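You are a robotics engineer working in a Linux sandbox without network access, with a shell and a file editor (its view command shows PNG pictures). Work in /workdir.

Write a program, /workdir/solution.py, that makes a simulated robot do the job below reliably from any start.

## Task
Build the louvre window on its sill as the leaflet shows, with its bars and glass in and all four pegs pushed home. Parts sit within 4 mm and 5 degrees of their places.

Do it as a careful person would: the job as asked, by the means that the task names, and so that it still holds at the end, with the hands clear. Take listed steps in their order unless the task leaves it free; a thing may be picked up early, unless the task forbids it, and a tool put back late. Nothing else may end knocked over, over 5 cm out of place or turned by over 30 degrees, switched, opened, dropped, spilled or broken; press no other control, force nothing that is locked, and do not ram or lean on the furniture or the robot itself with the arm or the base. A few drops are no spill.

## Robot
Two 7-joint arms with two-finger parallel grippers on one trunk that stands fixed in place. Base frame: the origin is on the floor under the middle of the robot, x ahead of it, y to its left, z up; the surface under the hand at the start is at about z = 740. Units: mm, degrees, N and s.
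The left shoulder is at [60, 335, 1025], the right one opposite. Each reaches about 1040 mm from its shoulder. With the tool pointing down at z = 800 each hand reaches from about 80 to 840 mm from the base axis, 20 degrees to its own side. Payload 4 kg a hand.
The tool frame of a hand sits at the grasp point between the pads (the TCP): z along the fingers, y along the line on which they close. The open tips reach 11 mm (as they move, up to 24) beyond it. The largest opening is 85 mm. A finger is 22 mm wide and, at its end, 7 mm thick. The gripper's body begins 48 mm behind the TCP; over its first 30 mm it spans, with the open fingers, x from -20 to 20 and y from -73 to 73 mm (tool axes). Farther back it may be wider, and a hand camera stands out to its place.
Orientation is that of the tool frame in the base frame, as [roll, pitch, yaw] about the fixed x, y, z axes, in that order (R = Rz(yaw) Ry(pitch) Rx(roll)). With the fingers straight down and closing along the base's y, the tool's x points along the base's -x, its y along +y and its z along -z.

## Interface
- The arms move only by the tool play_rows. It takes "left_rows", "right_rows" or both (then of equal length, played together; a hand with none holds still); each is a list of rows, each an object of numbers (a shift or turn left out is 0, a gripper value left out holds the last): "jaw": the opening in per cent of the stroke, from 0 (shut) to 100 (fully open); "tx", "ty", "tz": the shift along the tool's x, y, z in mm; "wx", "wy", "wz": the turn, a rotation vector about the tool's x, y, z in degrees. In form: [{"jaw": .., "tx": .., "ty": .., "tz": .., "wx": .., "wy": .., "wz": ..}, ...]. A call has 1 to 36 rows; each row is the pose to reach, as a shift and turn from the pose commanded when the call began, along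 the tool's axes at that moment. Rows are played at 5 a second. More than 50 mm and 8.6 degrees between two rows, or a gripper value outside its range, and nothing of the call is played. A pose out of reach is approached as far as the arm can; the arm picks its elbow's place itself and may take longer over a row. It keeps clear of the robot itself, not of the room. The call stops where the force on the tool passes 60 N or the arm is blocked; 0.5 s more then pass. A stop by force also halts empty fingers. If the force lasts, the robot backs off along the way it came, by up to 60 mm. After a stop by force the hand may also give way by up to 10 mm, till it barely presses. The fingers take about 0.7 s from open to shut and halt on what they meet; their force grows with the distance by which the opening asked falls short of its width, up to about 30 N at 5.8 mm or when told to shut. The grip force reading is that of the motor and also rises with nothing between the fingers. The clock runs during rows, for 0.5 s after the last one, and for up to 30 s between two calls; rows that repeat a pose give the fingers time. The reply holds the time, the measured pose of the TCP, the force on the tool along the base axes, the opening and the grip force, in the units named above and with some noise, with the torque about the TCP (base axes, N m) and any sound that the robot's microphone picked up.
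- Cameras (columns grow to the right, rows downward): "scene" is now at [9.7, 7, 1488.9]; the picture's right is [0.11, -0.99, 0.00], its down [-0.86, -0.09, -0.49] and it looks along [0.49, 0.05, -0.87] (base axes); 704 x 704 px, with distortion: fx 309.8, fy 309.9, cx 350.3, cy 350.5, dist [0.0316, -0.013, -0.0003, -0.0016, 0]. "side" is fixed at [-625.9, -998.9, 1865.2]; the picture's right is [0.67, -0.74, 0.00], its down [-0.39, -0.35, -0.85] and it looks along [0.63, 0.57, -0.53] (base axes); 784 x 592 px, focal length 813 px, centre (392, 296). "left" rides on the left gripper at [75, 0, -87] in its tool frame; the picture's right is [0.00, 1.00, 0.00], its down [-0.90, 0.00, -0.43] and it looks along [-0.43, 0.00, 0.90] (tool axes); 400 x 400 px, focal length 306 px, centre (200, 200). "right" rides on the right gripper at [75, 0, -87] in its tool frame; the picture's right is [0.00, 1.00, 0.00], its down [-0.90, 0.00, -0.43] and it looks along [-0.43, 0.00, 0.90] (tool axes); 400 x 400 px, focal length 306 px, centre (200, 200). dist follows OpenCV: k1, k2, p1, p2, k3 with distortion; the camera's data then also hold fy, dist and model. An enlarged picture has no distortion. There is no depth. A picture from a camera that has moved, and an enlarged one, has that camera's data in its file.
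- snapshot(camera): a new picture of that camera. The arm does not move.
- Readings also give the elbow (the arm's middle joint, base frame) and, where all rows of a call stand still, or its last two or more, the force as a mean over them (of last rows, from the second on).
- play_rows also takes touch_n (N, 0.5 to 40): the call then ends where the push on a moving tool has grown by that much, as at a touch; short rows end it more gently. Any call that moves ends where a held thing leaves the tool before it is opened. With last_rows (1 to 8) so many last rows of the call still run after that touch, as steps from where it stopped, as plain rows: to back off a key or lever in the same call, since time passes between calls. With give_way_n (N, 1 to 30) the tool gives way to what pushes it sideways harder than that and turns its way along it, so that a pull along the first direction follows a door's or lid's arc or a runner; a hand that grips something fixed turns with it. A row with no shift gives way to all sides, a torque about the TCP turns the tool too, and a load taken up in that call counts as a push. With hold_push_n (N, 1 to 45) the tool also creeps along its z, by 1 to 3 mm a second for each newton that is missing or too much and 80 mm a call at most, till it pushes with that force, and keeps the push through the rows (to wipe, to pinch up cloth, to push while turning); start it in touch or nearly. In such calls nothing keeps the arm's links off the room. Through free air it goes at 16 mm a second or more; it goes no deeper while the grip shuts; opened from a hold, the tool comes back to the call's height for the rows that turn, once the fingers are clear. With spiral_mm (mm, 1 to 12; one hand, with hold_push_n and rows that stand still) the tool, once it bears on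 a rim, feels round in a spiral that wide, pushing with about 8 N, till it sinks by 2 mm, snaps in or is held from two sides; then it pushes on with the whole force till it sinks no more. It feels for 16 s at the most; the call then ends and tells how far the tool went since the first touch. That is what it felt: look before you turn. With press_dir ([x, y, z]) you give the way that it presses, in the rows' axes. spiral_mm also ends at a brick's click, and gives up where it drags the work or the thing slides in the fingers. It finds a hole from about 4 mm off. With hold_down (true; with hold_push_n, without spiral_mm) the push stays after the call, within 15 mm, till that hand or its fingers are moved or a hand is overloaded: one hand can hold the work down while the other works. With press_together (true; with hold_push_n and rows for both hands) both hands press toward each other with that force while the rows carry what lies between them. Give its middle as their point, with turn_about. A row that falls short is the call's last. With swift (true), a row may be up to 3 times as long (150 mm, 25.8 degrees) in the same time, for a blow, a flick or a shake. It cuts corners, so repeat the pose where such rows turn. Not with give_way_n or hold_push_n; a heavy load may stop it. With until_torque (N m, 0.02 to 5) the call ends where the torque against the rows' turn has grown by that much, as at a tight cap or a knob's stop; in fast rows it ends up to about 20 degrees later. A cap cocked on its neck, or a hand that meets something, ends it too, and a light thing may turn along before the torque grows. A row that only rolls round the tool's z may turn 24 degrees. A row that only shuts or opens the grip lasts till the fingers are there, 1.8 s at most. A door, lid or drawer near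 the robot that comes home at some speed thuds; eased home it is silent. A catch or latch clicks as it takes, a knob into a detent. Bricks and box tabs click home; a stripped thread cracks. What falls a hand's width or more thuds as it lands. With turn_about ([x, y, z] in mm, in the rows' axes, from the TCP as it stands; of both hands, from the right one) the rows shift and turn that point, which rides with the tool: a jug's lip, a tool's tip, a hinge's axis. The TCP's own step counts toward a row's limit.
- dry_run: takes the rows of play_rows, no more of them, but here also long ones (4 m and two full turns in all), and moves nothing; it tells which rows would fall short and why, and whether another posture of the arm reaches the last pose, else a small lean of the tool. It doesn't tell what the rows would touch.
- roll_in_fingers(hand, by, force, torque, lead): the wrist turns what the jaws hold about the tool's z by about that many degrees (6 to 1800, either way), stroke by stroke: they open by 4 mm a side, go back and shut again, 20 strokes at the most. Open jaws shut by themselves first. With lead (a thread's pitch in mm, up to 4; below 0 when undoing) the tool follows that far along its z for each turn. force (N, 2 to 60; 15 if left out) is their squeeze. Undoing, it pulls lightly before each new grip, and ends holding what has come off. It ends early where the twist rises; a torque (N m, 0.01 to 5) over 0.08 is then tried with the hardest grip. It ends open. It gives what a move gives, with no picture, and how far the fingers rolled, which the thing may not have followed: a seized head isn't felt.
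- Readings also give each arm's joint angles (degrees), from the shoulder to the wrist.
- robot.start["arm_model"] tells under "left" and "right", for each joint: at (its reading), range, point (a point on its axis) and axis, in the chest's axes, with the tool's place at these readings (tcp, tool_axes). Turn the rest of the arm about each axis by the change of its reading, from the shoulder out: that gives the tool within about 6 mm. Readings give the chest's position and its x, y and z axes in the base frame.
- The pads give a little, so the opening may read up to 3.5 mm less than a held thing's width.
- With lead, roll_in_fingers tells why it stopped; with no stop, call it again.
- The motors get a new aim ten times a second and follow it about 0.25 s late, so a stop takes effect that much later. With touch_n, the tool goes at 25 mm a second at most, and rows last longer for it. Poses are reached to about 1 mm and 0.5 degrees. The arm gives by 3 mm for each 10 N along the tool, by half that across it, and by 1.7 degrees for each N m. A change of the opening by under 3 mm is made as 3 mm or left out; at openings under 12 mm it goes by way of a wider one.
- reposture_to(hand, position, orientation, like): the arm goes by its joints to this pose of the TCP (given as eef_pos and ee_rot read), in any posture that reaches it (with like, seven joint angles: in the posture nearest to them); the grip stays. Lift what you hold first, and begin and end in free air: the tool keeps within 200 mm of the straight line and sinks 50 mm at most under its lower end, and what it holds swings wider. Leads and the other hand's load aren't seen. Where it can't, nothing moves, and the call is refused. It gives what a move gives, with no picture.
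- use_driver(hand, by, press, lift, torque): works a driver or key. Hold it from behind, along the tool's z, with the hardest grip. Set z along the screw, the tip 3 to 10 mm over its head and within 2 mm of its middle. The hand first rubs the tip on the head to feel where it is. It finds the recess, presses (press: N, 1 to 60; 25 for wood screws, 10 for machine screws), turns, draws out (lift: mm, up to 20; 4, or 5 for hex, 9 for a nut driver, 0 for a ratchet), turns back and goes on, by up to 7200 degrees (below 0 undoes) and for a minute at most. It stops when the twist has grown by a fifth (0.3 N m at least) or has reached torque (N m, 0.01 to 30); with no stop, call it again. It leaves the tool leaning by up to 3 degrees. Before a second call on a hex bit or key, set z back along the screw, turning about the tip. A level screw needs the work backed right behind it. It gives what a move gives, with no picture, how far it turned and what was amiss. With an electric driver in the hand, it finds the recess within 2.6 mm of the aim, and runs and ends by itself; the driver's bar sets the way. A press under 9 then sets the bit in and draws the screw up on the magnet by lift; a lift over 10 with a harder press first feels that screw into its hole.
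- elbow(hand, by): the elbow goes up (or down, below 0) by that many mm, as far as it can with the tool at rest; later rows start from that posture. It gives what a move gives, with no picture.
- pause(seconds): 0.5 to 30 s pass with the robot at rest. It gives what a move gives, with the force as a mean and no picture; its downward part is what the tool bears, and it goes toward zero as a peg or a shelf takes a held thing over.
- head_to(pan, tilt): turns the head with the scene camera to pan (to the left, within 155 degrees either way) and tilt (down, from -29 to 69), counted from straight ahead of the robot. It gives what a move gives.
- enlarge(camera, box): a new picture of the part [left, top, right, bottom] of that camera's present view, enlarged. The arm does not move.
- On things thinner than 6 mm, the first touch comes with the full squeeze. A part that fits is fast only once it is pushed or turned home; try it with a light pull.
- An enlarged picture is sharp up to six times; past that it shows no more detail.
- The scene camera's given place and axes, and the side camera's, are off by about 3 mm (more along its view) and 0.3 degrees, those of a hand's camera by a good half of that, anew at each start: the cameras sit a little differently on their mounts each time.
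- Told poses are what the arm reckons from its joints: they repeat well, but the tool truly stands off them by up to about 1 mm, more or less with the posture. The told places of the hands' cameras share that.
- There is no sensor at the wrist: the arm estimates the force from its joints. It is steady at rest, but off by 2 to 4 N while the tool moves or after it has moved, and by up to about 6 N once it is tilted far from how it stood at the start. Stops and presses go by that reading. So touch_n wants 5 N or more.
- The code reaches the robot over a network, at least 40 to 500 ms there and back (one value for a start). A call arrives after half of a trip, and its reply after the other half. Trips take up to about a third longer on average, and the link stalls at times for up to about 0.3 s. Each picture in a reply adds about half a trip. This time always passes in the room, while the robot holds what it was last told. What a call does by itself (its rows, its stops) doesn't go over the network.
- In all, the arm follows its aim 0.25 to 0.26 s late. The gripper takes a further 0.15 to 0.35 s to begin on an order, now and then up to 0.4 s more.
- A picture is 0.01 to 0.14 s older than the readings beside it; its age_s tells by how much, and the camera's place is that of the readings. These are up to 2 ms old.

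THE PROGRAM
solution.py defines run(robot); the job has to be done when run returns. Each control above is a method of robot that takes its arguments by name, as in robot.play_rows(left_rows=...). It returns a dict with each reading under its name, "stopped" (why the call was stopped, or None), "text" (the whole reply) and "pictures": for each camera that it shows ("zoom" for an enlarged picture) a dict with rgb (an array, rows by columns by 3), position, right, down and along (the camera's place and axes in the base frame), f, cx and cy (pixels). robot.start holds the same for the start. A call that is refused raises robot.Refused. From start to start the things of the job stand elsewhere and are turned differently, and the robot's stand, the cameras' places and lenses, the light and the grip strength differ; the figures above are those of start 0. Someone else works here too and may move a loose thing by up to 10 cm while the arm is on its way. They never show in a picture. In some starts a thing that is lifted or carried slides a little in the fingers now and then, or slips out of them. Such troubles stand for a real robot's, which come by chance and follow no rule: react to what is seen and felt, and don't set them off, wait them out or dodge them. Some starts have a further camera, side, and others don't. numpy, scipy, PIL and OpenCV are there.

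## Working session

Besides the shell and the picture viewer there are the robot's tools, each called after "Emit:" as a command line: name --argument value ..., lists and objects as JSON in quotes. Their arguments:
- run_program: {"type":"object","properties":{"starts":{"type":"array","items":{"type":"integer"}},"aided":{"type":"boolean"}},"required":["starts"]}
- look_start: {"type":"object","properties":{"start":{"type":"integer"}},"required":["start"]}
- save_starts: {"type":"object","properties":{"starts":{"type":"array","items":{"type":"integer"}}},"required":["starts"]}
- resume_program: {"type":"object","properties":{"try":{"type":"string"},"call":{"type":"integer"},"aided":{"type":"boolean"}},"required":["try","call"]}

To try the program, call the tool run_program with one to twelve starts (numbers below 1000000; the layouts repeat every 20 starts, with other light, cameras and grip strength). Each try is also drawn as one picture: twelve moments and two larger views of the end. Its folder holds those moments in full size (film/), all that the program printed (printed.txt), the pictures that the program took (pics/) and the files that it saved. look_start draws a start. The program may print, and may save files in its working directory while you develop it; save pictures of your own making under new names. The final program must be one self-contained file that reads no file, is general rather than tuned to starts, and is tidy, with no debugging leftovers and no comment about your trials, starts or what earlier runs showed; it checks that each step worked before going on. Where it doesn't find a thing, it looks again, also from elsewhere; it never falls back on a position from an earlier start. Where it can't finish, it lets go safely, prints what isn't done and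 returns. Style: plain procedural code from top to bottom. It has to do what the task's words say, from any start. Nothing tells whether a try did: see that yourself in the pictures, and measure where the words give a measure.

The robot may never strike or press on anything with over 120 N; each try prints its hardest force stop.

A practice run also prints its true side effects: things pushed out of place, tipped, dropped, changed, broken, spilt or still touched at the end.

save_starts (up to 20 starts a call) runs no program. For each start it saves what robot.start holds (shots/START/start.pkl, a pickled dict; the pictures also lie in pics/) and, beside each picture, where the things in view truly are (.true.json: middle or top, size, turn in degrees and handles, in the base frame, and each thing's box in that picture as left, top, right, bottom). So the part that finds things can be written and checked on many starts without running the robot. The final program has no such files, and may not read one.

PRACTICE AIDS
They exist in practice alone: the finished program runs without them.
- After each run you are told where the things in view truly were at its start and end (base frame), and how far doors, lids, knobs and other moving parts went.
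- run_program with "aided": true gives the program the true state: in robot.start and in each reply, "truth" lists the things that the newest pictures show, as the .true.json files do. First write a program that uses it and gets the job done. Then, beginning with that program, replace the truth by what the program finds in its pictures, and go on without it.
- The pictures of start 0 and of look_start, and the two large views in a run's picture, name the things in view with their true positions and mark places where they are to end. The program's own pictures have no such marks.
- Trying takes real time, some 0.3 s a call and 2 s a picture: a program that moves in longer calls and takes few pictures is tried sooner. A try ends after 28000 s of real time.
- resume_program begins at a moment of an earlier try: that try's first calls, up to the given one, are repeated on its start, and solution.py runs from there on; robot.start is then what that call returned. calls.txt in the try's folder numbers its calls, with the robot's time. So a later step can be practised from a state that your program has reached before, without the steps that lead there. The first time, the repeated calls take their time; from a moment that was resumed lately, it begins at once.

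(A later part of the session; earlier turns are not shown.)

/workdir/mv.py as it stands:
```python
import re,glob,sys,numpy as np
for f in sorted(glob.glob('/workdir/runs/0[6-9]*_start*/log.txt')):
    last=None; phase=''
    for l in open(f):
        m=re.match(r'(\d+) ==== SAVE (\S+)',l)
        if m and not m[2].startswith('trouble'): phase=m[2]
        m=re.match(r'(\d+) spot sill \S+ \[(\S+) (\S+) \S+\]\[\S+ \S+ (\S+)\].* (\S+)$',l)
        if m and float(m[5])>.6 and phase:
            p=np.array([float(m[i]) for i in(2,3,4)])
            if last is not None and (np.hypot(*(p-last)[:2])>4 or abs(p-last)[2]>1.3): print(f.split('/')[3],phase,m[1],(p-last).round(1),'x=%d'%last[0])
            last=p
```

Emit:
run_program --starts '[140,161,142,143,144,145,146,149,150,152,154,148]'

```text
start 140: the program ran to its end; ended at 1305 s after 712 calls; force stops 0; side effects: none; picture: runs/088_start140/film.png
truly, at the start (base frame, mm): window sill middle [533.0, 62.0, 760.0], turned -93.0 degrees; left jamb middle [460.0, 317.0, 885.0], turned -95.0 degrees; right jamb middle [581.0, 319.0, 885.0], turned -95.0 degrees; burglar bar middle [413.0, -220.0, 875.0], turned -87.0 degrees; burglar bar middle [456.0, -213.0, 875.0], turned -87.0 degrees; burglar bar middle [497.0, -215.0, 875.0], turned -87.0 degrees; burglar bar middle [539.0, -208.0, 875.0], turned -87.0 degrees; burglar bar middle [581.0, -210.0, 875.0], turned -87.0 degrees; glass blade middle [579.0, 511.0, 788.0], turned 15.0 degrees; glass blade middle [589.0, 476.0, 788.0], turned 15.0 degrees; glass blade middle [598.0, 441.0, 788.0], turned 15.0 degrees; head rail middle [393.0, 63.0, 756.0], turned -90.0 degrees; frame peg middle [627.0, -328.0, 763.0], turned -115.0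 degrees; frame peg middle [613.0, -356.0, 763.0], turned -115.0 degrees; frame peg middle [600.0, -385.0, 763.0], turned -115.0 degrees; frame peg middle [586.0, -414.0, 763.0], turned -115.0 degrees
truly, at the end (base frame, mm): window sill middle [536.0, 62.0, 760.0], turned -93.0 degrees; left jamb middle [509.0, 197.0, 885.0], turned -93.0 degrees; right jamb middle [496.0, -68.0, 885.0], turned -93.0 degrees; burglar bar middle [527.0, 151.0, 877.0], turned -92.0 degrees; burglar bar middle [525.0, 107.0, 877.0], turned -92.0 degrees; burglar bar middle [523.0, 63.0, 877.0], turned -92.0 degrees; burglar bar middle [521.0, 19.0, 877.0], turned -92.0 degrees; burglar bar middle [519.0, -25.0, 877.0], turned -92.0 degrees; glass blade middle [490.0, 65.0, 951.0], turned -93.0 degrees; glass blade middle [490.0, 64.0, 885.0], turned -93.0 degrees; glass blade middle [490.0, 65.0, 819.0], turned -93.0 degrees; head rail middle [503.0, 65.0, 1006.0], turned -93.0 degrees; frame peg middle [485.0, -73.0, 1005.0], turned -94.0 degrees; frame peg middle [498.0, 204.0, 1005.0], turned -94.0 degrees; frame peg middle [484.0, -74.0, 765.0], turned -93.0 degrees; frame peg middle [498.0, 204.0, 765.0], turned -94.0 degrees
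Trouble: the jamb slipped out of the fingers.
The window is built.

start 161: the program ran to its end; ended at 1335 s after 740 calls; force stops 0; side effects: none; picture: runs/088_start161/film.png
truly, at the start (base frame, mm): window sill middle [602.0, 60.0, 760.0], turned -92.0 degrees; left jamb middle [464.0, 300.0, 885.0], turned -87.0 degrees; right jamb middle [583.0, 319.0, 885.0], turned -87.0 degrees; burglar bar middle [372.0, -192.0, 875.0], turned -99.0 degrees; burglar bar middle [415.0, -193.0, 875.0], turned -99.0 degrees; burglar bar middle [455.0, -205.0, 875.0], turned -99.0 degrees; burglar bar middle [498.0, -206.0, 875.0], turned -99.0 degrees; burglar bar middle [537.0, -217.0, 875.0], turned -99.0 degrees; glass blade middle [488.0, 497.0, 788.0], turned -14.0 degrees; glass blade middle [479.0, 463.0, 788.0], turned -14.0 degrees; glass blade middle [470.0, 428.0, 788.0], turned -14.0 degrees; head rail middle [443.0, 63.0, 756.0], turned -79.0 degrees; frame peg middle [421.0, -322.0, 763.0], turned -117.0 degrees; frame peg middle [407.0, -350.0, 763.0], turned -117.0 degrees; frame peg middle [393.0, -379.0, 763.0], turned -117.0 degrees; frame peg middle [378.0, -407.0, 763.0], turned -117.0 degrees
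truly, at the end (base frame, mm): window sill middle [605.0, 61.0, 760.0], turned -91.0 degrees; left jamb middle [574.0, 195.0, 885.0], turned -91.0 degrees; right jamb middle [569.0, -70.0, 885.0], turned -91.0 degrees; burglar bar middle [594.0, 150.0, 877.0], turned -90.0 degrees; burglar bar middle [593.0, 105.0, 877.0], turned -90.0 degrees; burglar bar middle [592.0, 62.0, 877.0], turned -91.0 degrees; burglar bar middle [591.0, 18.0, 877.0], turned -92.0 degrees; burglar bar middle [590.0, -27.0, 877.0], turned -92.0 degrees; glass blade middle [559.0, 62.0, 951.0], turned -91.0 degrees; glass blade middle [559.0, 62.0, 885.0], turned -91.0 degrees; glass blade middle [559.0, 62.0, 819.0], turned -91.0 degrees; head rail middle [573.0, 63.0, 1006.0], turned -91.0 degrees; frame peg middle [562.0, 202.0, 765.0], turned -93.0 degrees; frame peg middle [557.0, -76.0, 765.0], turned -93.0 degrees; frame peg middle [563.0, 203.0, 1004.0], turned 87.0 degrees; frame peg middle [558.0, -75.0, 1005.0], turned 89.0 degrees
The window is built.

start 142: the program ran to its end; ended at 1110 s after 657 calls; force stops 0; side effects: none; picture: runs/088_start142/film.png
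truly, at the start (base frame, mm): window sill middle [553.0, 41.0, 760.0], turned -85.0 degrees; left jamb middle [520.0, 292.0, 885.0], turned -79.0 degrees; right jamb middle [636.0, 327.0, 885.0], turned -79.0 degrees; burglar bar middle [484.0, -208.0, 875.0], turned -92.0 degrees; burglar bar middle [527.0, -204.0, 875.0], turned -92.0 degrees; burglar bar middle [568.0, -211.0, 875.0], turned -92.0 degrees; burglar bar middle [610.0, -207.0, 875.0], turned -92.0 degrees; burglar bar middle [651.0, -214.0, 875.0], turned -92.0 degrees; glass blade middle [625.0, 514.0, 788.0], turned 13.0 degrees; glass blade middle [633.0, 479.0, 788.0], turned 13.0 degrees; glass blade middle [641.0, 443.0, 788.0], turned 13.0 degrees; head rail middle [384.0, 75.0, 756.0], turned -99.0 degrees; frame peg middle [501.0, -340.0, 763.0], turned -66.0 degrees; frame peg middle [515.0, -369.0, 763.0], turned -66.0 degrees; frame peg middle [528.0, -398.0, 763.0], turned -66.0 degrees; frame peg middle [541.0, -427.0, 763.0], turned -66.0 degrees
truly, at the end (base frame, mm): window sill middle [556.0, 41.0, 760.0], turned -84.0 degrees; left jamb middle [508.0, 169.0, 885.0], turned -84.0 degrees; right jamb middle [537.0, -95.0, 885.0], turned -84.0 degrees; burglar bar middle [533.0, 127.0, 877.0], turned -83.0 degrees; burglar bar middle [538.0, 83.0, 877.0], turned -84.0 degrees; burglar bar middle [543.0, 39.0, 877.0], turned -84.0 degrees; burglar bar middle [548.0, -5.0, 877.0], turned -83.0 degrees; burglar bar middle [552.0, -48.0, 877.0], turned -83.0 degrees; glass blade middle [511.0, 35.0, 951.0], turned -84.0 degrees; glass blade middle [511.0, 35.0, 885.0], turned -84.0 degrees; glass blade middle [510.0, 37.0, 819.0], turned -84.0 degrees; head rail middle [523.0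, 38.0, 1006.0], turned -84.0 degrees; frame peg middle [527.0, -101.0, 1005.0], turned -85.0 degrees; frame peg middle [496.0, 175.0, 1004.0], turned -85.0 degrees; frame peg middle [526.0, -102.0, 765.0], turned -85.0 degrees; frame peg middle [496.0, 175.0, 764.0], turned -84.0 degrees
The window is built.

start 143: the program ran to its end; ended at 1293 s after 747 calls; force stops 0; side effects: none; picture: runs/088_start143/film.png
truly, at the start (base frame, mm): window sill middle [591.0, 38.0, 760.0], turned -87.0 degrees; left jamb middle [511.0, 289.0, 885.0], turned -81.0 degrees; right jamb middle [627.0, 320.0, 885.0], turned -81.0 degrees; burglar bar middle [436.0, -212.0, 875.0], turned -90.0 degrees; burglar bar middle [479.0, -207.0, 875.0], turned -90.0 degrees; burglar bar middle [520.0, -212.0, 875.0], turned -90.0 degrees; burglar bar middle [563.0, -207.0, 875.0], turned -90.0 degrees; burglar bar middle [604.0, -212.0, 875.0], turned -90.0 degrees; glass blade middle [559.0, 524.0, 788.0], turned -1.0 degrees; glass blade middle [558.0, 488.0, 788.0], turned -1.0 degrees; glass blade middle [557.0, 452.0, 788.0], turned -1.0 degrees; head rail middle [372.0, 63.0, 756.0], turned -87.0 degrees; frame peg middle [464.0, -300.0, 763.0], turned -70.0 degrees; frame peg middle [476.0, -330.0, 763.0], turned -70.0 degrees; frame peg middle [487.0, -360.0, 763.0], turned -70.0 degrees; frame peg middle [498.0, -390.0, 763.0], turned -70.0 degrees
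truly, at the end (base frame, mm): window sill middle [594.0, 40.0, 760.0], turned -86.0 degrees; left jamb middle [551.0, 170.0, 885.0], turned -86.0 degrees; right jamb middle [569.0, -94.0, 885.0], turned -86.0 degrees; burglar bar middle [575.0, 127.0, 877.0], turned -87.0 degrees; burglar bar middle [578.0, 83.0, 877.0], turned -87.0 degrees; burglar bar middle [581.0, 39.0, 877.0], turned -87.0 degrees; burglar bar middle [584.0, -5.0, 877.0], turned -85.0 degrees; burglar bar middle [587.0, -49.0, 877.0], turned -87.0 degrees; glass blade middle [548.0, 37.0, 951.0], turned -86.0 degrees; glass blade middle [548.0, 37.0, 885.0], turned -86.0 degrees; glass blade middle [548.0, 37.0, 819.0], turned -86.0 degrees; head rail middle [561.0, 38.0, 1006.0], turned -86.0 degrees; frame peg middle [559.0, -100.0, 1005.0], turned -86.0 degrees; frame peg middle [539.0, 176.0, 1004.0], turned -85.0 degrees; frame peg middle [558.0, -101.0, 765.0], turned -86.0 degrees; frame peg middle [539.0, 175.0, 765.0], turned -85.0 degrees
Trouble: the head rail slipped out of the fingers.
The window is built.

start 144: the program ran to its end; ended at 1177 s after 660 calls; force stops 0; side effects: none; picture: runs/088_start144/film.png
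truly, at the start (base frame, mm): window sill middle [567.0, 55.0, 760.0], turned -82.0 degrees; left jamb middle [469.0, 319.0, 885.0], turned -91.0 degrees; right jamb middle [589.0, 330.0, 885.0], turned -91.0 degrees; burglar bar middle [378.0, -223.0, 875.0], turned -90.0 degrees; burglar bar middle [421.0, -218.0, 875.0], turned -90.0 degrees; burglar bar middle [462.0, -223.0, 875.0], turned -90.0 degrees; burglar bar middle [505.0, -217.0, 875.0], turned -90.0 degrees; burglar bar middle [546.0, -222.0, 875.0], turned -90.0 degrees; glass blade middle [535.0, 483.0, 788.0], turned 3.0 degrees; glass blade middle [537.0, 447.0, 788.0], turned 3.0 degrees; glass blade middle [539.0, 411.0, 788.0], turned 3.0 degrees; head rail middle [405.0, 76.0, 756.0], turned -95.0 degrees; frame peg middle [624.0, -244.0, 763.0], turned -89.0 degrees; frame peg middle [625.0, -276.0, 763.0], turned -89.0 degrees; frame peg middle [626.0, -308.0, 763.0], turned -89.0 degrees; frame peg middle [627.0, -340.0, 763.0], turned -89.0 degrees
truly, at the end (base frame, mm): window sill middle [571.0, 57.0, 760.0], turned -81.0 degrees; left jamb middle [518.0, 183.0, 885.0], turned -81.0 degrees; right jamb middle [557.0, -79.0, 885.0], turned -81.0 degrees; burglar bar middle [544.0, 142.0, 877.0], turned -81.0 degrees; burglar bar middle [551.0, 98.0, 877.0], turned -81.0 degrees; burglar bar middle [558.0, 54.0, 877.0], turned -80.0 degrees; burglar bar middle [564.0, 11.0, 877.0], turned -82.0 degrees; burglar bar middle [571.0, -32.0, 877.0], turned -81.0 degrees; glass blade middle [526.0, 49.0, 951.0], turned -81.0 degrees; glass blade middle [526.0, 50.0, 885.0], turned -81.0 degrees; glass blade middle [526.0, 50.0, 819.0], turned -81.0 degrees; head rail middle [538.0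, 53.0, 1006.0], turned -81.0 degrees; frame peg middle [548.0, -86.0, 1004.0], turned -82.0 degrees; frame peg middle [505.0, 189.0, 1004.0], turned -83.0 degrees; frame peg middle [547.0, -87.0, 765.0], turned -82.0 degrees; frame peg middle [505.0, 187.0, 765.0], turned -82.0 degrees
The window is built.

start 145: the program ran to its end; ended at 1274 s after 639 calls; force stops 0; side effects: none; picture: runs/088_start145/film.png
truly, at the start (base frame, mm): window sill middle [527.0, 60.0, 760.0], turned -91.0 degrees; left jamb middle [446.0, 320.0, 885.0], turned -88.0 degrees; right jamb middle [566.0, 337.0, 885.0], turned -88.0 degrees; burglar bar middle [465.0, -203.0, 875.0], turned -97.0 degrees; burglar bar middle [508.0, -202.0, 875.0], turned -97.0 degrees; burglar bar middle [549.0, -212.0, 875.0], turned -97.0 degrees; burglar bar middle [592.0, -212.0, 875.0], turned -97.0 degrees; burglar bar middle [632.0, -222.0, 875.0], turned -97.0 degrees; glass blade middle [566.0, 496.0, 788.0], turned -5.0 degrees; glass blade middle [563.0, 460.0, 788.0], turned -5.0 degrees; glass blade middle [560.0, 424.0, 788.0], turned -5.0 degrees; head rail middle [373.0, 46.0, 756.0], turned -90.0 degrees; frame peg middle [644.0, -307.0, 763.0], turned -106.0 degrees; frame peg middle [636.0, -337.0, 763.0], turned -106.0 degrees; frame peg middle [627.0, -368.0, 763.0], turned -106.0 degrees; frame peg middle [618.0, -399.0, 763.0], turned -106.0 degrees
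truly, at the end (base frame, mm): window sill middle [529.0, 60.0, 760.0], turned -90.0 degrees; left jamb middle [496.0, 193.0, 885.0], turned -90.0 degrees; right jamb middle [496.0, -72.0, 885.0], turned -90.0 degrees; burglar bar middle [516.0, 148.0, 877.0], turned -90.0 degrees; burglar bar middle [516.0, 104.0, 877.0], turned -89.0 degrees; burglar bar middle [516.0, 60.0, 877.0], turned -90.0 degrees; burglar bar middle [516.0, 16.0, 877.0], turned -90.0 degrees; burglar bar middle [516.0, -28.0, 877.0], turned -90.0 degrees; glass blade middle [484.0, 59.0, 951.0], turned -90.0 degrees; glass blade middle [484.0, 60.0, 885.0], turned -90.0 degrees; glass blade middle [484.0, 60.0, 819.0], turned -90.0 degrees; head rail middle [497.0, 61.0, 1006.0], turned -90.0 degrees; frame peg middle [485.0, -78.0, 1004.0], turned -90.0 degrees; frame peg middle [485.0, 200.0, 1005.0], turned -92.0 degrees; frame peg middle [484.0, -78.0, 765.0], turned -90.0 degrees; frame peg middle [485.0, 199.0, 765.0], turned -91.0 degrees
The window is built.

start 146: the program ran to its end; ended at 1255 s after 633 calls; force stops 0; side effects: none; picture: runs/088_start146/film.png
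truly, at the start (base frame, mm): window sill middle [592.0, 39.0, 760.0], turned -92.0 degrees; left jamb middle [459.0, 322.0, 885.0], turned -93.0 degrees; right jamb middle [580.0, 328.0, 885.0], turned -93.0 degrees; burglar bar middle [455.0, -211.0, 875.0], turned -89.0 degrees; burglar bar middle [497.0, -204.0, 875.0], turned -89.0 degrees; burglar bar middle [539.0, -209.0, 875.0], turned -89.0 degrees; burglar bar middle [581.0, -202.0, 875.0], turned -89.0 degrees; burglar bar middle [622.0, -207.0, 875.0], turned -89.0 degrees; glass blade middle [518.0, 525.0, 788.0], turned 22.0 degrees; glass blade middle [531.0, 491.0, 788.0], turned 22.0 degrees; glass blade middle [544.0, 458.0, 788.0], turned 22.0 degrees; head rail middle [371.0, 36.0, 756.0], turned -91.0 degrees; frame peg middle [540.0, -300.0, 763.0], turned -95.0 degrees; frame peg middle [537.0, -332.0, 763.0], turned -95.0 degrees; frame peg middle [534.0, -364.0, 763.0], turned -95.0 degrees; frame peg middle [531.0, -396.0, 763.0], turned -95.0 degrees
truly, at the end (base frame, mm): window sill middle [596.0, 40.0, 760.0], turned -92.0 degrees; left jamb middle [567.0, 174.0, 885.0], turned -92.0 degrees; right jamb middle [558.0, -91.0, 885.0], turned -92.0 degrees; burglar bar middle [585.0, 128.0, 877.0], turned -91.0 degrees; burglar bar middle [584.0, 85.0, 877.0], turned -91.0 degrees; burglar bar middle [582.0, 41.0, 877.0], turned -92.0 degrees; burglar bar middle [581.0, -3.0, 877.0], turned -93.0 degrees; burglar bar middle [579.0, -47.0, 877.0], turned -92.0 degrees; glass blade middle [550.0, 42.0, 951.0], turned -92.0 degrees; glass blade middle [550.0, 42.0, 885.0], turned -92.0 degrees; glass blade middle [550.0, 42.0, 819.0], turned -92.0 degrees; head rail middle [563.0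, 42.0, 1006.0], turned -92.0 degrees; frame peg middle [547.0, -96.0, 1004.0], turned -92.0 degrees; frame peg middle [556.0, 182.0, 1005.0], turned -92.0 degrees; frame peg middle [546.0, -97.0, 765.0], turned -91.0 degrees; frame peg middle [555.0, 181.0, 765.0], turned -92.0 degrees
The window is built.

start 149: the program ran to its end; ended at 1330 s after 629 calls; force stops 0; side effects: none; picture: runs/088_start149/film.png
truly, at the start (base frame, mm): window sill middle [564.0, 63.0, 760.0], turned -89.0 degrees; left jamb middle [393.0, 304.0, 885.0], turned -87.0 degrees; right jamb middle [512.0, 324.0, 885.0], turned -87.0 degrees; burglar bar middle [413.0, -215.0, 875.0], turned -87.0 degrees; burglar bar middle [455.0, -207.0, 875.0], turned -87.0 degrees; burglar bar middle [497.0, -210.0, 875.0], turned -87.0 degrees; burglar bar middle [539.0, -202.0, 875.0], turned -87.0 degrees; burglar bar middle [580.0, -205.0, 875.0], turned -87.0 degrees; glass blade middle [518.0, 473.0, 788.0], turned 4.0 degrees; glass blade middle [521.0, 437.0, 788.0], turned 4.0 degrees; glass blade middle [523.0, 401.0, 788.0], turned 4.0 degrees; head rail middle [409.0, 57.0, 756.0], turned -102.0 degrees; frame peg middle [614.0, -327.0, 763.0], turned -68.0 degrees; frame peg middle [626.0, -357.0, 763.0], turned -68.0 degrees; frame peg middle [638.0, -386.0, 763.0], turned -68.0 degrees; frame peg middle [650.0, -416.0, 763.0], turned -68.0 degrees
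truly, at the end (base frame, mm): window sill middle [567.0, 64.0, 760.0], turned -88.0 degrees; left jamb middle [529.0, 196.0, 885.0], turned -88.0 degrees; right jamb middle [538.0, -69.0, 885.0], turned -88.0 degrees; burglar bar middle [551.0, 152.0, 877.0], turned -85.0 degrees; burglar bar middle [552.0, 108.0, 877.0], turned -87.0 degrees; burglar bar middle [554.0, 64.0, 877.0], turned -88.0 degrees; burglar bar middle [555.0, 20.0, 877.0], turned -90.0 degrees; burglar bar middle [557.0, -24.0, 877.0], turned -88.0 degrees; glass blade middle [522.0, 62.0, 951.0], turned -88.0 degrees; glass blade middle [522.0, 62.0, 885.0], turned -88.0 degrees; glass blade middle [522.0, 64.0, 819.0], turned -88.0 degrees; head rail middle [535.0, 64.0, 1006.0], turned -88.0 degrees; frame peg middle [528.0, -75.0, 1005.0], turned -88.0 degrees; frame peg middle [517.0, 203.0, 1004.0], turned -88.0 degrees; frame peg middle [527.0, -76.0, 765.0], turned -88.0 degrees; frame peg middle [517.0, 201.0, 765.0], turned -88.0 degrees
The window is built.

start 150: the program ran to its end; ended at 1463 s after 855 calls; force stops 0; side effects: none; picture: runs/088_start150/film.png
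truly, at the start (base frame, mm): window sill middle [595.0, 43.0, 760.0], turned -108.0 degrees; left jamb middle [401.0, 302.0, 885.0], turned -92.0 degrees; right jamb middle [522.0, 311.0, 885.0], turned -92.0 degrees; burglar bar middle [443.0, -225.0, 875.0], turned -90.0 degrees; burglar bar middle [486.0, -220.0, 875.0], turned -90.0 degrees; burglar bar middle [527.0, -225.0, 875.0], turned -90.0 degrees; burglar bar middle [570.0, -220.0, 875.0], turned -90.0 degrees; burglar bar middle [611.0, -225.0, 875.0], turned -90.0 degrees; glass blade middle [569.0, 458.0, 788.0], turned 1.0 degrees; glass blade middle [570.0, 422.0, 788.0], turned 1.0 degrees; glass blade middle [570.0, 386.0, 788.0], turned 1.0 degrees; head rail middle [403.0, 60.0, 756.0], turned -84.0 degrees; frame peg middle [453.0, -308.0, 763.0], turned -118.0 degrees; frame peg middle [438.0, -336.0, 763.0], turned -118.0 degrees; frame peg middle [423.0, -365.0, 763.0], turned -118.0 degrees; frame peg middle [408.0, -393.0, 763.0], turned -118.0 degrees
truly, at the end (base frame, mm): window sill middle [597.0, 42.0, 760.0], turned -107.0 degrees; left jamb middle [604.0, 179.0, 885.0], turned -107.0 degrees; right jamb middle [526.0, -74.0, 885.0], turned -107.0 degrees; burglar bar middle [610.0, 131.0, 877.0], turned -107.0 degrees; burglar bar middle [597.0, 88.0, 877.0], turned -106.0 degrees; burglar bar middle [584.0, 46.0, 877.0], turned -106.0 degrees; burglar bar middle [572.0, 4.0, 877.0], turned -105.0 degrees; burglar bar middle [559.0, -38.0, 877.0], turned -108.0 degrees; glass blade middle [554.0, 56.0, 951.0], turned -107.0 degrees; glass blade middle [554.0, 56.0, 885.0], turned -107.0 degrees; glass blade middle [553.0, 55.0, 819.0], turned -107.0 degrees; head rail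 middle [566.0, 53.0, 1006.0], turned -107.0 degrees; frame peg middle [595.0, 189.0, 765.0], turned 55.0 degrees; frame peg middle [513.0, -77.0, 765.0], turned -107.0 degrees; frame peg middle [595.0, 190.0, 1006.0], turned 72.0 degrees; frame peg middle [515.0, -76.0, 1005.0], turned 69.0 degrees
The window is built.

start 152: the program ran to its end; ended at 1135 s after 623 calls; force stops 0; side effects: none; picture: runs/088_start152/film.png
truly, at the start (base frame, mm): window sill middle [541.0, 48.0, 760.0], turned -90.0 degrees; left jamb middle [442.0, 290.0, 885.0], turned -93.0 degrees; right jamb middle [562.0, 298.0, 885.0], turned -93.0 degrees; burglar bar middle [414.0, -208.0, 875.0], turned -96.0 degrees; burglar bar middle [457.0, -207.0, 875.0], turned -96.0 degrees; burglar bar middle [497.0, -216.0, 875.0], turned -96.0 degrees; burglar bar middle [540.0, -215.0, 875.0], turned -96.0 degrees; burglar bar middle [581.0, -224.0, 875.0], turned -96.0 degrees; glass blade middle [528.0, 522.0, 788.0], turned -21.0 degrees; glass blade middle [515.0, 488.0, 788.0], turned -21.0 degrees; glass blade middle [503.0, 455.0, 788.0], turned -21.0 degrees; head rail middle [381.0, 44.0, 756.0], turned -88.0 degrees; frame peg middle [629.0, -301.0, 763.0], turned -113.0 degrees; frame peg middle [617.0, -330.0, 763.0], turned -113.0 degrees; frame peg middle [604.0, -360.0, 763.0], turned -113.0 degrees; frame peg middle [592.0, -389.0, 763.0], turned -113.0 degrees
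truly, at the end (base frame, mm): window sill middle [544.0, 49.0, 760.0], turned -89.0 degrees; left jamb middle [509.0, 181.0, 885.0], turned -89.0 degrees; right jamb middle [513.0, -84.0, 885.0], turned -89.0 degrees; burglar bar middle [530.0, 137.0, 877.0], turned -89.0 degrees; burglar bar middle [530.0, 93.0, 877.0], turned -89.0 degrees; burglar bar middle [531.0, 49.0, 877.0], turned -88.0 degrees; burglar bar middle [532.0, 5.0, 877.0], turned -89.0 degrees; burglar bar middle [533.0, -39.0, 877.0], turned -89.0 degrees; glass blade middle [499.0, 48.0, 951.0], turned -89.0 degrees; glass blade middle [499.0, 47.0, 885.0], turned -89.0 degrees; glass blade middle [499.0, 49.0, 819.0], turned -89.0 degrees; head rail middle [512.0, 49.0, 1006.0], turned -89.0 degrees; frame peg middle [502.0, -90.0, 1005.0], turned -90.0 degrees; frame peg middle [497.0, 188.0, 1005.0], turned -90.0 degrees; frame peg middle [501.0, -91.0, 765.0], turned -89.0 degrees; frame peg middle [497.0, 187.0, 765.0], turned -89.0 degrees
The window is built.

start 154: the program ran to its end; ended at 1320 s after 732 calls; force stops 0; side effects: none; picture: runs/088_start154/film.png
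truly, at the start (base frame, mm): window sill middle [549.0, 54.0, 760.0], turned -90.0 degrees; left jamb middle [462.0, 301.0, 885.0], turned -89.0 degrees; right jamb middle [582.0, 315.0, 885.0], turned -89.0 degrees; burglar bar middle [430.0, -205.0, 875.0], turned -94.0 degrees; burglar bar middle [473.0, -203.0, 875.0], turned -94.0 degrees; burglar bar middle [513.0, -211.0, 875.0], turned -94.0 degrees; burglar bar middle [556.0, -210.0, 875.0], turned -94.0 degrees; burglar bar middle [597.0, -218.0, 875.0], turned -94.0 degrees; glass blade middle [571.0, 490.0, 788.0], turned 7.0 degrees; glass blade middle [575.0, 454.0, 788.0], turned 7.0 degrees; glass blade middle [580.0, 418.0, 788.0], turned 7.0 degrees; head rail middle [389.0, 41.0, 756.0], turned -94.0 degrees; frame peg middle [448.0, -302.0, 763.0], turned -110.0 degrees; frame peg middle [437.0, -332.0, 763.0], turned -110.0 degrees; frame peg middle [426.0, -362.0, 763.0], turned -110.0 degrees; frame peg middle [415.0, -392.0, 763.0], turned -110.0 degrees
truly, at the end (base frame, mm): window sill middle [552.0, 55.0, 760.0], turned -89.0 degrees; left jamb middle [517.0, 188.0, 885.0], turned -89.0 degrees; right jamb middle [521.0, -77.0, 885.0], turned -89.0 degrees; burglar bar middle [538.0, 143.0, 877.0], turned -89.0 degrees; burglar bar middle [539.0, 99.0, 877.0], turned -88.0 degrees; burglar bar middle [539.0, 55.0, 877.0], turned -89.0 degrees; burglar bar middle [540.0, 11.0, 877.0], turned -93.0 degrees; burglar bar middle [540.0, -33.0, 877.0], turned -90.0 degrees; glass blade middle [507.0, 53.0, 951.0], turned -89.0 degrees; glass blade middle [507.0, 55.0, 885.0], turned -89.0 degrees; glass blade middle [507.0, 54.0, 819.0], turned -89.0 degrees; head rail middle [520.0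, 56.0, 1006.0], turned -89.0 degrees; frame peg middle [505.0, 193.0, 765.0], turned -90.0 degrees; frame peg middle [509.0, -84.0, 765.0], turned -90.0 degrees; frame peg middle [505.0, 195.0, 1005.0], turned 84.0 degrees; frame peg middle [510.0, -83.0, 1005.0], turned 74.0 degrees
Trouble: the jamb does not go in.
The window is built.

start 148: the program ran to its end; ended at 1326 s after 682 calls; force stops 0; side effects: none; picture: runs/088_start148/film.png
truly, at the start (base frame, mm): window sill middle [574.0, 56.0, 760.0], turned -80.0 degrees; left jamb middle [534.0, 307.0, 885.0], turned -90.0 degrees; right jamb middle [654.0, 320.0, 885.0], turned -90.0 degrees; burglar bar middle [446.0, -201.0, 875.0], turned -96.0 degrees; burglar bar middle [489.0, -201.0, 875.0], turned -96.0 degrees; burglar bar middle [530.0, -210.0, 875.0], turned -96.0 degrees; burglar bar middle [573.0, -210.0, 875.0], turned -96.0 degrees; burglar bar middle [613.0, -220.0, 875.0], turned -96.0 degrees; glass blade middle [530.0, 483.0, 788.0], turned 8.0 degrees; glass blade middle [535.0, 447.0, 788.0], turned 8.0 degrees; glass blade middle [540.0, 412.0, 788.0], turned 8.0 degrees; head rail middle [388.0, 100.0, 756.0], turned -97.0 degrees; frame peg middle [628.0, -304.0, 763.0], turned -110.0 degrees; frame peg middle [617.0, -334.0, 763.0], turned -110.0 degrees; frame peg middle [606.0, -364.0, 763.0], turned -110.0 degrees; frame peg middle [595.0, -394.0, 763.0], turned -110.0 degrees
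truly, at the end (base frame, mm): window sill middle [577.0, 57.0, 760.0], turned -80.0 degrees; left jamb middle [521.0, 182.0, 885.0], turned -80.0 degrees; right jamb middle [566.0, -79.0, 885.0], turned -80.0 degrees; burglar bar middle [549.0, 142.0, 877.0], turned -82.0 degrees; burglar bar middle [556.0, 98.0, 877.0], turned -80.0 degrees; burglar bar middle [563.0, 55.0, 877.0], turned -83.0 degrees; burglar bar middle [571.0, 11.0, 877.0], turned -86.0 degrees; burglar bar middle [578.0, -32.0, 877.0], turned -81.0 degrees; glass blade middle [532.0, 49.0, 951.0], turned -80.0 degrees; glass blade middle [532.0, 50.0, 885.0], turned -80.0 degrees; glass blade middle [531.0, 50.0, 819.0], turned -80.0 degrees; head rail middle [544.0, 52.0, 1006.0], turned -80.0 degrees; frame peg middle [556.0, -86.0, 1005.0], turned -80.0 degrees; frame peg middle [508.0, 187.0, 1004.0], turned -82.0 degrees; frame peg middle [555.0, -87.0, 765.0], turned -81.0 degrees; frame peg middle [509.0, 186.0, 765.0], turned -80.0 degrees
Trouble: the bar slipped out of the fingers.
The window is built.
```

```bash
cd /workdir; grep -H " stand \[\| stand after" runs/088_*/log.txt | grep -v spot | cut -c10-120; for d in runs/088_*; do echo $d $(grep -o "SAVE [a-z_]*[0-9]_[0-9]*" $d/log.txt | awk '{print $2}' | grep -v "_0$" | grep -v "peg._1$" | tr '\n' ' ') rolled:$(grep -c " rolled " $d/log.txt) leans:$(grep -c LEANS $d/log.txt) short:$(grep -c SHORT $d/log.txt) lined:$(grep -c " lined " $d/log.txt); done; python mv.py | grep 088
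```

```text
start140/log.txt:32 jamb stand [521.0 318.6 780.0][0.00 0.00 -4.89] [0.00 0.81 0.73 0.00 0.83 0.82 0.67 0.80 0.
start140/log.txt:232 stand [231, 232] [150, 29] [0.86 1.00]
start140/log.txt:232 stand after [1.00 0.52]
start142/log.txt:32 jamb stand [579.0 311.0 780.0][0.00 -0.00 10.82] [0.00 0.89 0.84 0.00 0.67 0.80 0.76 0.40 0
start142/log.txt:191 stand [190, 191] [159, 31] [0.90 1.00]
start142/log.txt:191 stand after [0.99 1.00]
start143/log.txt:32 jamb stand [570.0 303.7 780.0][0.00 -0.00 8.49] [0.00 0.86 0.59 0.00 0.28 0.68 0.62 0.80 0.
start143/log.txt:523 stand [522, 523] [154, 29] [0.97 0.90]
start143/log.txt:523 stand after [0.97 0.90]
start144/log.txt:32 jamb stand [529.0 324.7 780.0][0.00 0.00 -1.02] [0.00 0.67 0.87 0.00 0.82 0.68 0.80 0.87 0.
start144/log.txt:196 stand [195, 196] [182, 0] [0.80 0.00]
start144/log.txt:196 stand after [0.90 0.00]
start145/log.txt:32 jamb stand [506.2 328.0 780.0][0.00 0.00 1.80] [0.00 0.60 0.79 0.00 0.79 0.72 0.73 0.81 0.9
start145/log.txt:192 stand [191, 192] [179, 0] [1.00 0.00]
start145/log.txt:192 stand after [1.00 0.00]
start146/log.txt:32 jamb stand [520.8 323.9 780.0][0.00 0.00 -3.33] [0.00 0.83 0.59 0.00 0.85 0.71 0.67 0.72 0.
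start148/log.txt:32 jamb stand [594.8 312.9 780.0][0.00 -0.00 -0.04] [0.00 0.69 0.91 0.00 0.50 0.68 0.80 0.78 0
start148/log.txt:275 stand [274, 275] [150, 0] [0.96 0.00]
start148/log.txt:275 stand after [0.97 0.00]
start149/log.txt:32 jamb stand [453.6 313.0 780.0][0.00 0.00 3.19] [0.00 0.54 0.81 0.00 0.50 0.85 0.75 0.88 0.9
start149/log.txt:194 stand [193, 194] [161, 24] [0.96 0.83]
start149/log.txt:194 stand after [0.99 1.00]
start150/log.txt:32 jamb stand [463.3 306.6 780.0][0.00 0.00 -2.00] [0.00 0.90 0.50 0.00 0.45 0.72 0.76 0.33 1.
start150/log.txt:196 stand [195, 196] [186, 16] [0.97 0.80]
start150/log.txt:196 stand after [1.00 1.00]
start152/log.txt:32 jamb stand [503.9 292.9 780.0][0.00 0.00 -2.68] [0.00 0.95 0.81 0.00 0.28 0.70 0.75 0.28 0.
start152/log.txt:191 stand [190, 191] [162, 2] [0.98 0.05]
start152/log.txt:191 stand after [0.99 0.30]
start154/log.txt:34 jamb stand [522.4 309.2 780.0][0.00 -0.00 0.72] [0.00 0.42 0.82 0.00 0.45 0.75 0.58 0.72 0.
start154/log.txt:252 stand [251, 252] [159, 0] [0.99 0.00]
start154/log.txt:252 stand after [0.98 0.00]
start161/log.txt:32 jamb stand [524.0 310.3 780.0][0.00 0.00 3.22] [0.00 0.90 0.82 0.00 0.44 0.84 0.73 0.83 0.9
start161/log.txt:212 stand [211, 212] [162, 11] [0.96 0.20]
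start161/log.txt:212 stand after [0.98 0.25]
runs/088_start140 jamb2_1 jamb2_2 rolled:0 leans:2 short:5 lined:15
runs/088_start142 rolled:0 leans:2 short:1 lined:15
runs/088_start143 head_rail1_1 head_rail1_2 rolled:4 leans:3 short:1 lined:16
runs/088_start144 rolled:0 leans:2 short:2 lined:15
runs/088_start145 rolled:0 leans:2 short:1 lined:15
runs/088_start146 rolled:0 leans:2 short:2 lined:15
runs/088_start148 bar4_1 bar4_2 rolled:0 leans:1 short:2 lined:19
runs/088_start149 rolled:0 leans:2 short:4 lined:15
runs/088_start150 peg1_2 peg1_3 rolled:13 leans:3 short:14 lined:15
runs/088_start152 rolled:0 leans:2 short:1 lined:15
runs/088_start154 jamb1_1 rolled:2 leans:2 short:1 lined:21
runs/088_start161 rolled:2 leans:3 short:2 lined:17
```

```bash
cd /workdir; awk '/SAVE jamb1_0/,/SAVE peg1_0/' runs/088_start154/log.txt | grep "^[0-9]" | cut -c1-210
```

```text
138 ==== SAVE jamb1_0 call 138
140 spot jamb stand [140] [523.3 308.1 780.0][0.00 -0.00 0.67] [0.8 -1.1 -0.0 0.0 0.0 -0.0] 1.00
142 grip jamb [0.5 1.5 0.8] [-28.2, 26.2, -45.4, 93.7, 28.2, 51.8, 153.6]
145 check 145 0.75 484 1.00
150 sight [149, 150] [-1.2 1.3 5.7 0.2 -0.3 0.2] held [0.89] [0.81 0.93] anchors [1.00 1.00] ['[-0.0 0.9 0.0]', '[-0.2 -0.1 0.2]']
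152 lined [0.17 0.07 -0.33] [-0.04 -0.17 -0.03] [29.9, 39.6, -41.1, 63.0, 41.7, 78.4, 111.8]
152 in [0.08 0.08 33.67 -0.04 -0.17 -0.03] [1.5 1.6 -2.6]
153    > play_rows ('l', '[512.4 -84.6 1025.7]', '[0.9 1.2 -2.3]', 28.1) stopped in row 11 (left hand): TOUCH
154 in [-1.02 0.28 23.77 -0.04 -0.17 -0.03] [0.2 0.9 -3.3]
158 sight [157, 158] [-0.2 -0.3 0.5 -0.1 0.1 0.1] held [0.87] [0.78 0.92] anchors [0.99 1.00] ['[-0.1 0.8 0.0]', '[-0.2 -0.1 0.2]']
159 lined [0.06 -0.09 0.42] [0.01 -0.02 -0.09] [29.8, 39.4, -40.8, 63.1, 41.3, 78.2, 112.0]
159 in [0.05 1.11 34.42 0.01 -0.02 -0.09] [1.0 1.8 -2.1]
160    > play_rows ('l', '[513.3 -83.1 1025.4]', '[0.9 2.6 -1.9]', 28.1) stopped in row 12 (left hand): TOUCH
161 in [0.45 1.41 23.12 0.01 -0.02 -0.09] [0.8 2.4 -3.1]
165 sight [164, 165] [-0.1 0.0 -0.2 -0.0 0.3 0.1] held [0.88] [0.81 0.92] anchors [0.98 1.00] ['[-0.0 1.0 0.1]', '[-0.2 -0.1 0.2]']
167 lined [0.29 0.14 -0.40] [0.05 0.26 -0.14] [30.3, 39.7, -40.3, 62.5, 41.2, 78.3, 112.3]
167 in [0.42 -1.09 33.60 0.05 0.26 -0.14] [1.1 1.2 -3.1]
168    > play_rows ('l', '[514.5 -86.3 1025.6]', '[1.1 1.3 -2.2]', 28.1) stopped in row 11 (left hand): TOUCH
169 in [0.82 -1.49 23.50 0.05 0.26 -0.14] [1.1 1.3 -3.0]
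173 sight [172, 173] [-0.1 -0.2 0.4 -0.0 0.3 0.0] held [0.91] [0.86 0.93] anchors [0.99 0.99] ['[-0.0 0.9 -0.0]', '[-0.2 -0.1 0.2]']
176 lined [0.39 0.81 -0.30] [0.19 0.08 -0.23] [30.4, 39.1, -39.8, 63.4, 41.2, 77.7, 112.0]
176 in [0.42 0.71 33.70 0.19 0.08 -0.23] [0.8 1.0 -4.1]
177    > play_rows ('l', '[513.2 -84.6 1025.4]', '[1.2 -0.4 -1.5]', 28.1) stopped in row 11 (left hand): TOUCH
178 in [0.42 0.61 23.00 0.19 0.08 -0.23] [1.2 -0.4 -2.5]
182 sight [181, 182] [-0.1 0.3 0.3 -0.0 0.0 0.0] held [0.89] [0.85 0.90] anchors [0.99 1.00] ['[-0.1 0.9 0.1]', '[-0.1 -0.1 0.2]']
185 lined [-0.07 0.33 0.48] [-0.05 0.11 0.18] [30.1, 38.6, -39.6, 64.0, 40.7, 77.2, 111.8]
185 in [-0.02 2.36 34.48 -0.05 0.11 0.18] [0.4 1.9 -2.1]
186    > play_rows ('l', '[513.0 -82.7 1025.3]', '[1.4 3.0 0.6]', 28.1) stopped in row 13 (left hand): TOUCH
187 in [0.08 1.76 22.68 -0.05 0.11 0.18] [1.4 2.5 -0.8]
191 sight [190, 191] [0.0 -0.0 -0.3 0.1 0.1 -0.0] held [0.87] [0.72 0.94] anchors [0.99 1.00] ['[0.0 1.0 0.1]', '[-0.1 -0.1 0.1]']
193 lined [0.33 0.04 -0.43] [-0.12 0.16 0.17] [30.8, 39.1, -39.1, 63.2, 40.7, 77.4, 111.8]
193 in [0.42 -1.90 33.57 -0.12 0.16 0.17] [1.5 1.6 -3.6]
194    > play_rows ('l', '[513.7 -86.7 1025.4]', '[0.9 2.1 -1.6]', 28.1) stopped in row 11 (left hand): TOUCH
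195 in [1.29 -1.20 23.28 -0.12 -0.04 0.07] [1.1 1.8 -3.5]
196 TROUBLE the jamb does not go in
196 time_s: 349.0
196 ==== SAVE trouble196 call 196
202 spot sill [202] [549.0 55.3 780.0][-0.00 0.00 -0.05] [0.0 -0.0 -0.0 -0.0 0.0 -0.0] 1.00
202 ==== SAVE jamb1_1 call 202
203 check 203 0.80 484 1.00
208 sight [207, 208] [0.2 0.1 -0.7 -0.0 0.3 -0.0] held [0.88] [0.78 0.93] anchors [0.99 1.00] ['[-0.0 1.0 -0.0]', '[-0.2 -0.1 0.2]']
211 lined [0.69 -0.32 -0.41] [0.28 0.41 0.02] [31.3, 39.3, -38.4, 62.7, 40.6, 77.6, 112.4]
211 in [0.90 -0.46 33.59 0.28 0.41 0.02] [0.3 1.1 -3.2]
212 in [0.88 -0.49 -3.70 0.38 0.31 0.05] [2.2 1.5 -3.0]
216 spot sill [216] [549.0 55.3 780.0][-0.00 0.00 -0.05] [0.0 0.0 -0.0 -0.0 0.0 0.0] 1.00
216 inspect jamb 216 [-0.3 -0.1 -0.3 -0.0 0.2 -0.1] [0.84 0.84] 0.82
216 ==== SAVE jamb2_0 call 216
218 spot jamb stand [218] [523.3 308.6 780.0][0.00 -0.00 0.71] [0.0 0.6 -0.0 -0.0 -0.0 0.0] 0.99
220 grip jamb [0.6 1.9 0.1] [-31.6, 7.2, -39.1, 113.3, 9.6, 43.9, 166.8]
223 check 223 0.89 429 0.99
227 sight [226, 227] [0.8 2.5 0.8 0.0 -0.1 -0.5] held [0.94] [0.99 0.92] anchors [1.00 1.00] ['[-0.6 1.0 -0.1]', '[-0.2 0.0 0.2]']
229 lined [0.09 -0.40 0.00] [-0.08 0.15 0.33] [-13.3, 18.0, -44.7, 96.0, 24.8, 57.5, 140.9]
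229 in [0.16 -0.36 34.00 -0.08 0.15 0.33] [0.2 2.2 -3.7]
230 in [1.03 0.47 -1.29 0.11 -0.05 0.29] [1.3 0.6 3.3]
234 spot sill [234] [549.0 55.4 780.0][-0.00 0.00 -0.05] [-0.0 0.1 -0.0 -0.0 0.0 -0.0] 0.99
234 inspect jamb 234 [-0.1 0.3 -1.3 -0.1 0.4 0.1] [0.89 0.90] 0.81
235 spot bar rack [235] [514.2 -207.6 780.0][-0.00 0.00 -4.26] [-0.0 0.9 -0.0 0.0 0.0 -0.0] 0.98
236 spot bar rack [236] [514.1 -207.6 780.0][-0.00 0.00 -4.24] [-0.0 -0.0 -0.0 0.0 0.0 0.0] 1.00
237 spot peg block [237] [442.8 -348.6 777.0][-0.00 -0.00 -19.64] [-0.3 0.0 -0.0 -0.0 -0.0 0.2] 0.93
238 spot peg block [238] [442.8 -348.6 777.0][-0.00 -0.00 -19.65] [-0.0 -0.1 -0.0 -0.0 0.0 -0.0] 0.98
238 ==== SAVE peg1_0 call 238
```

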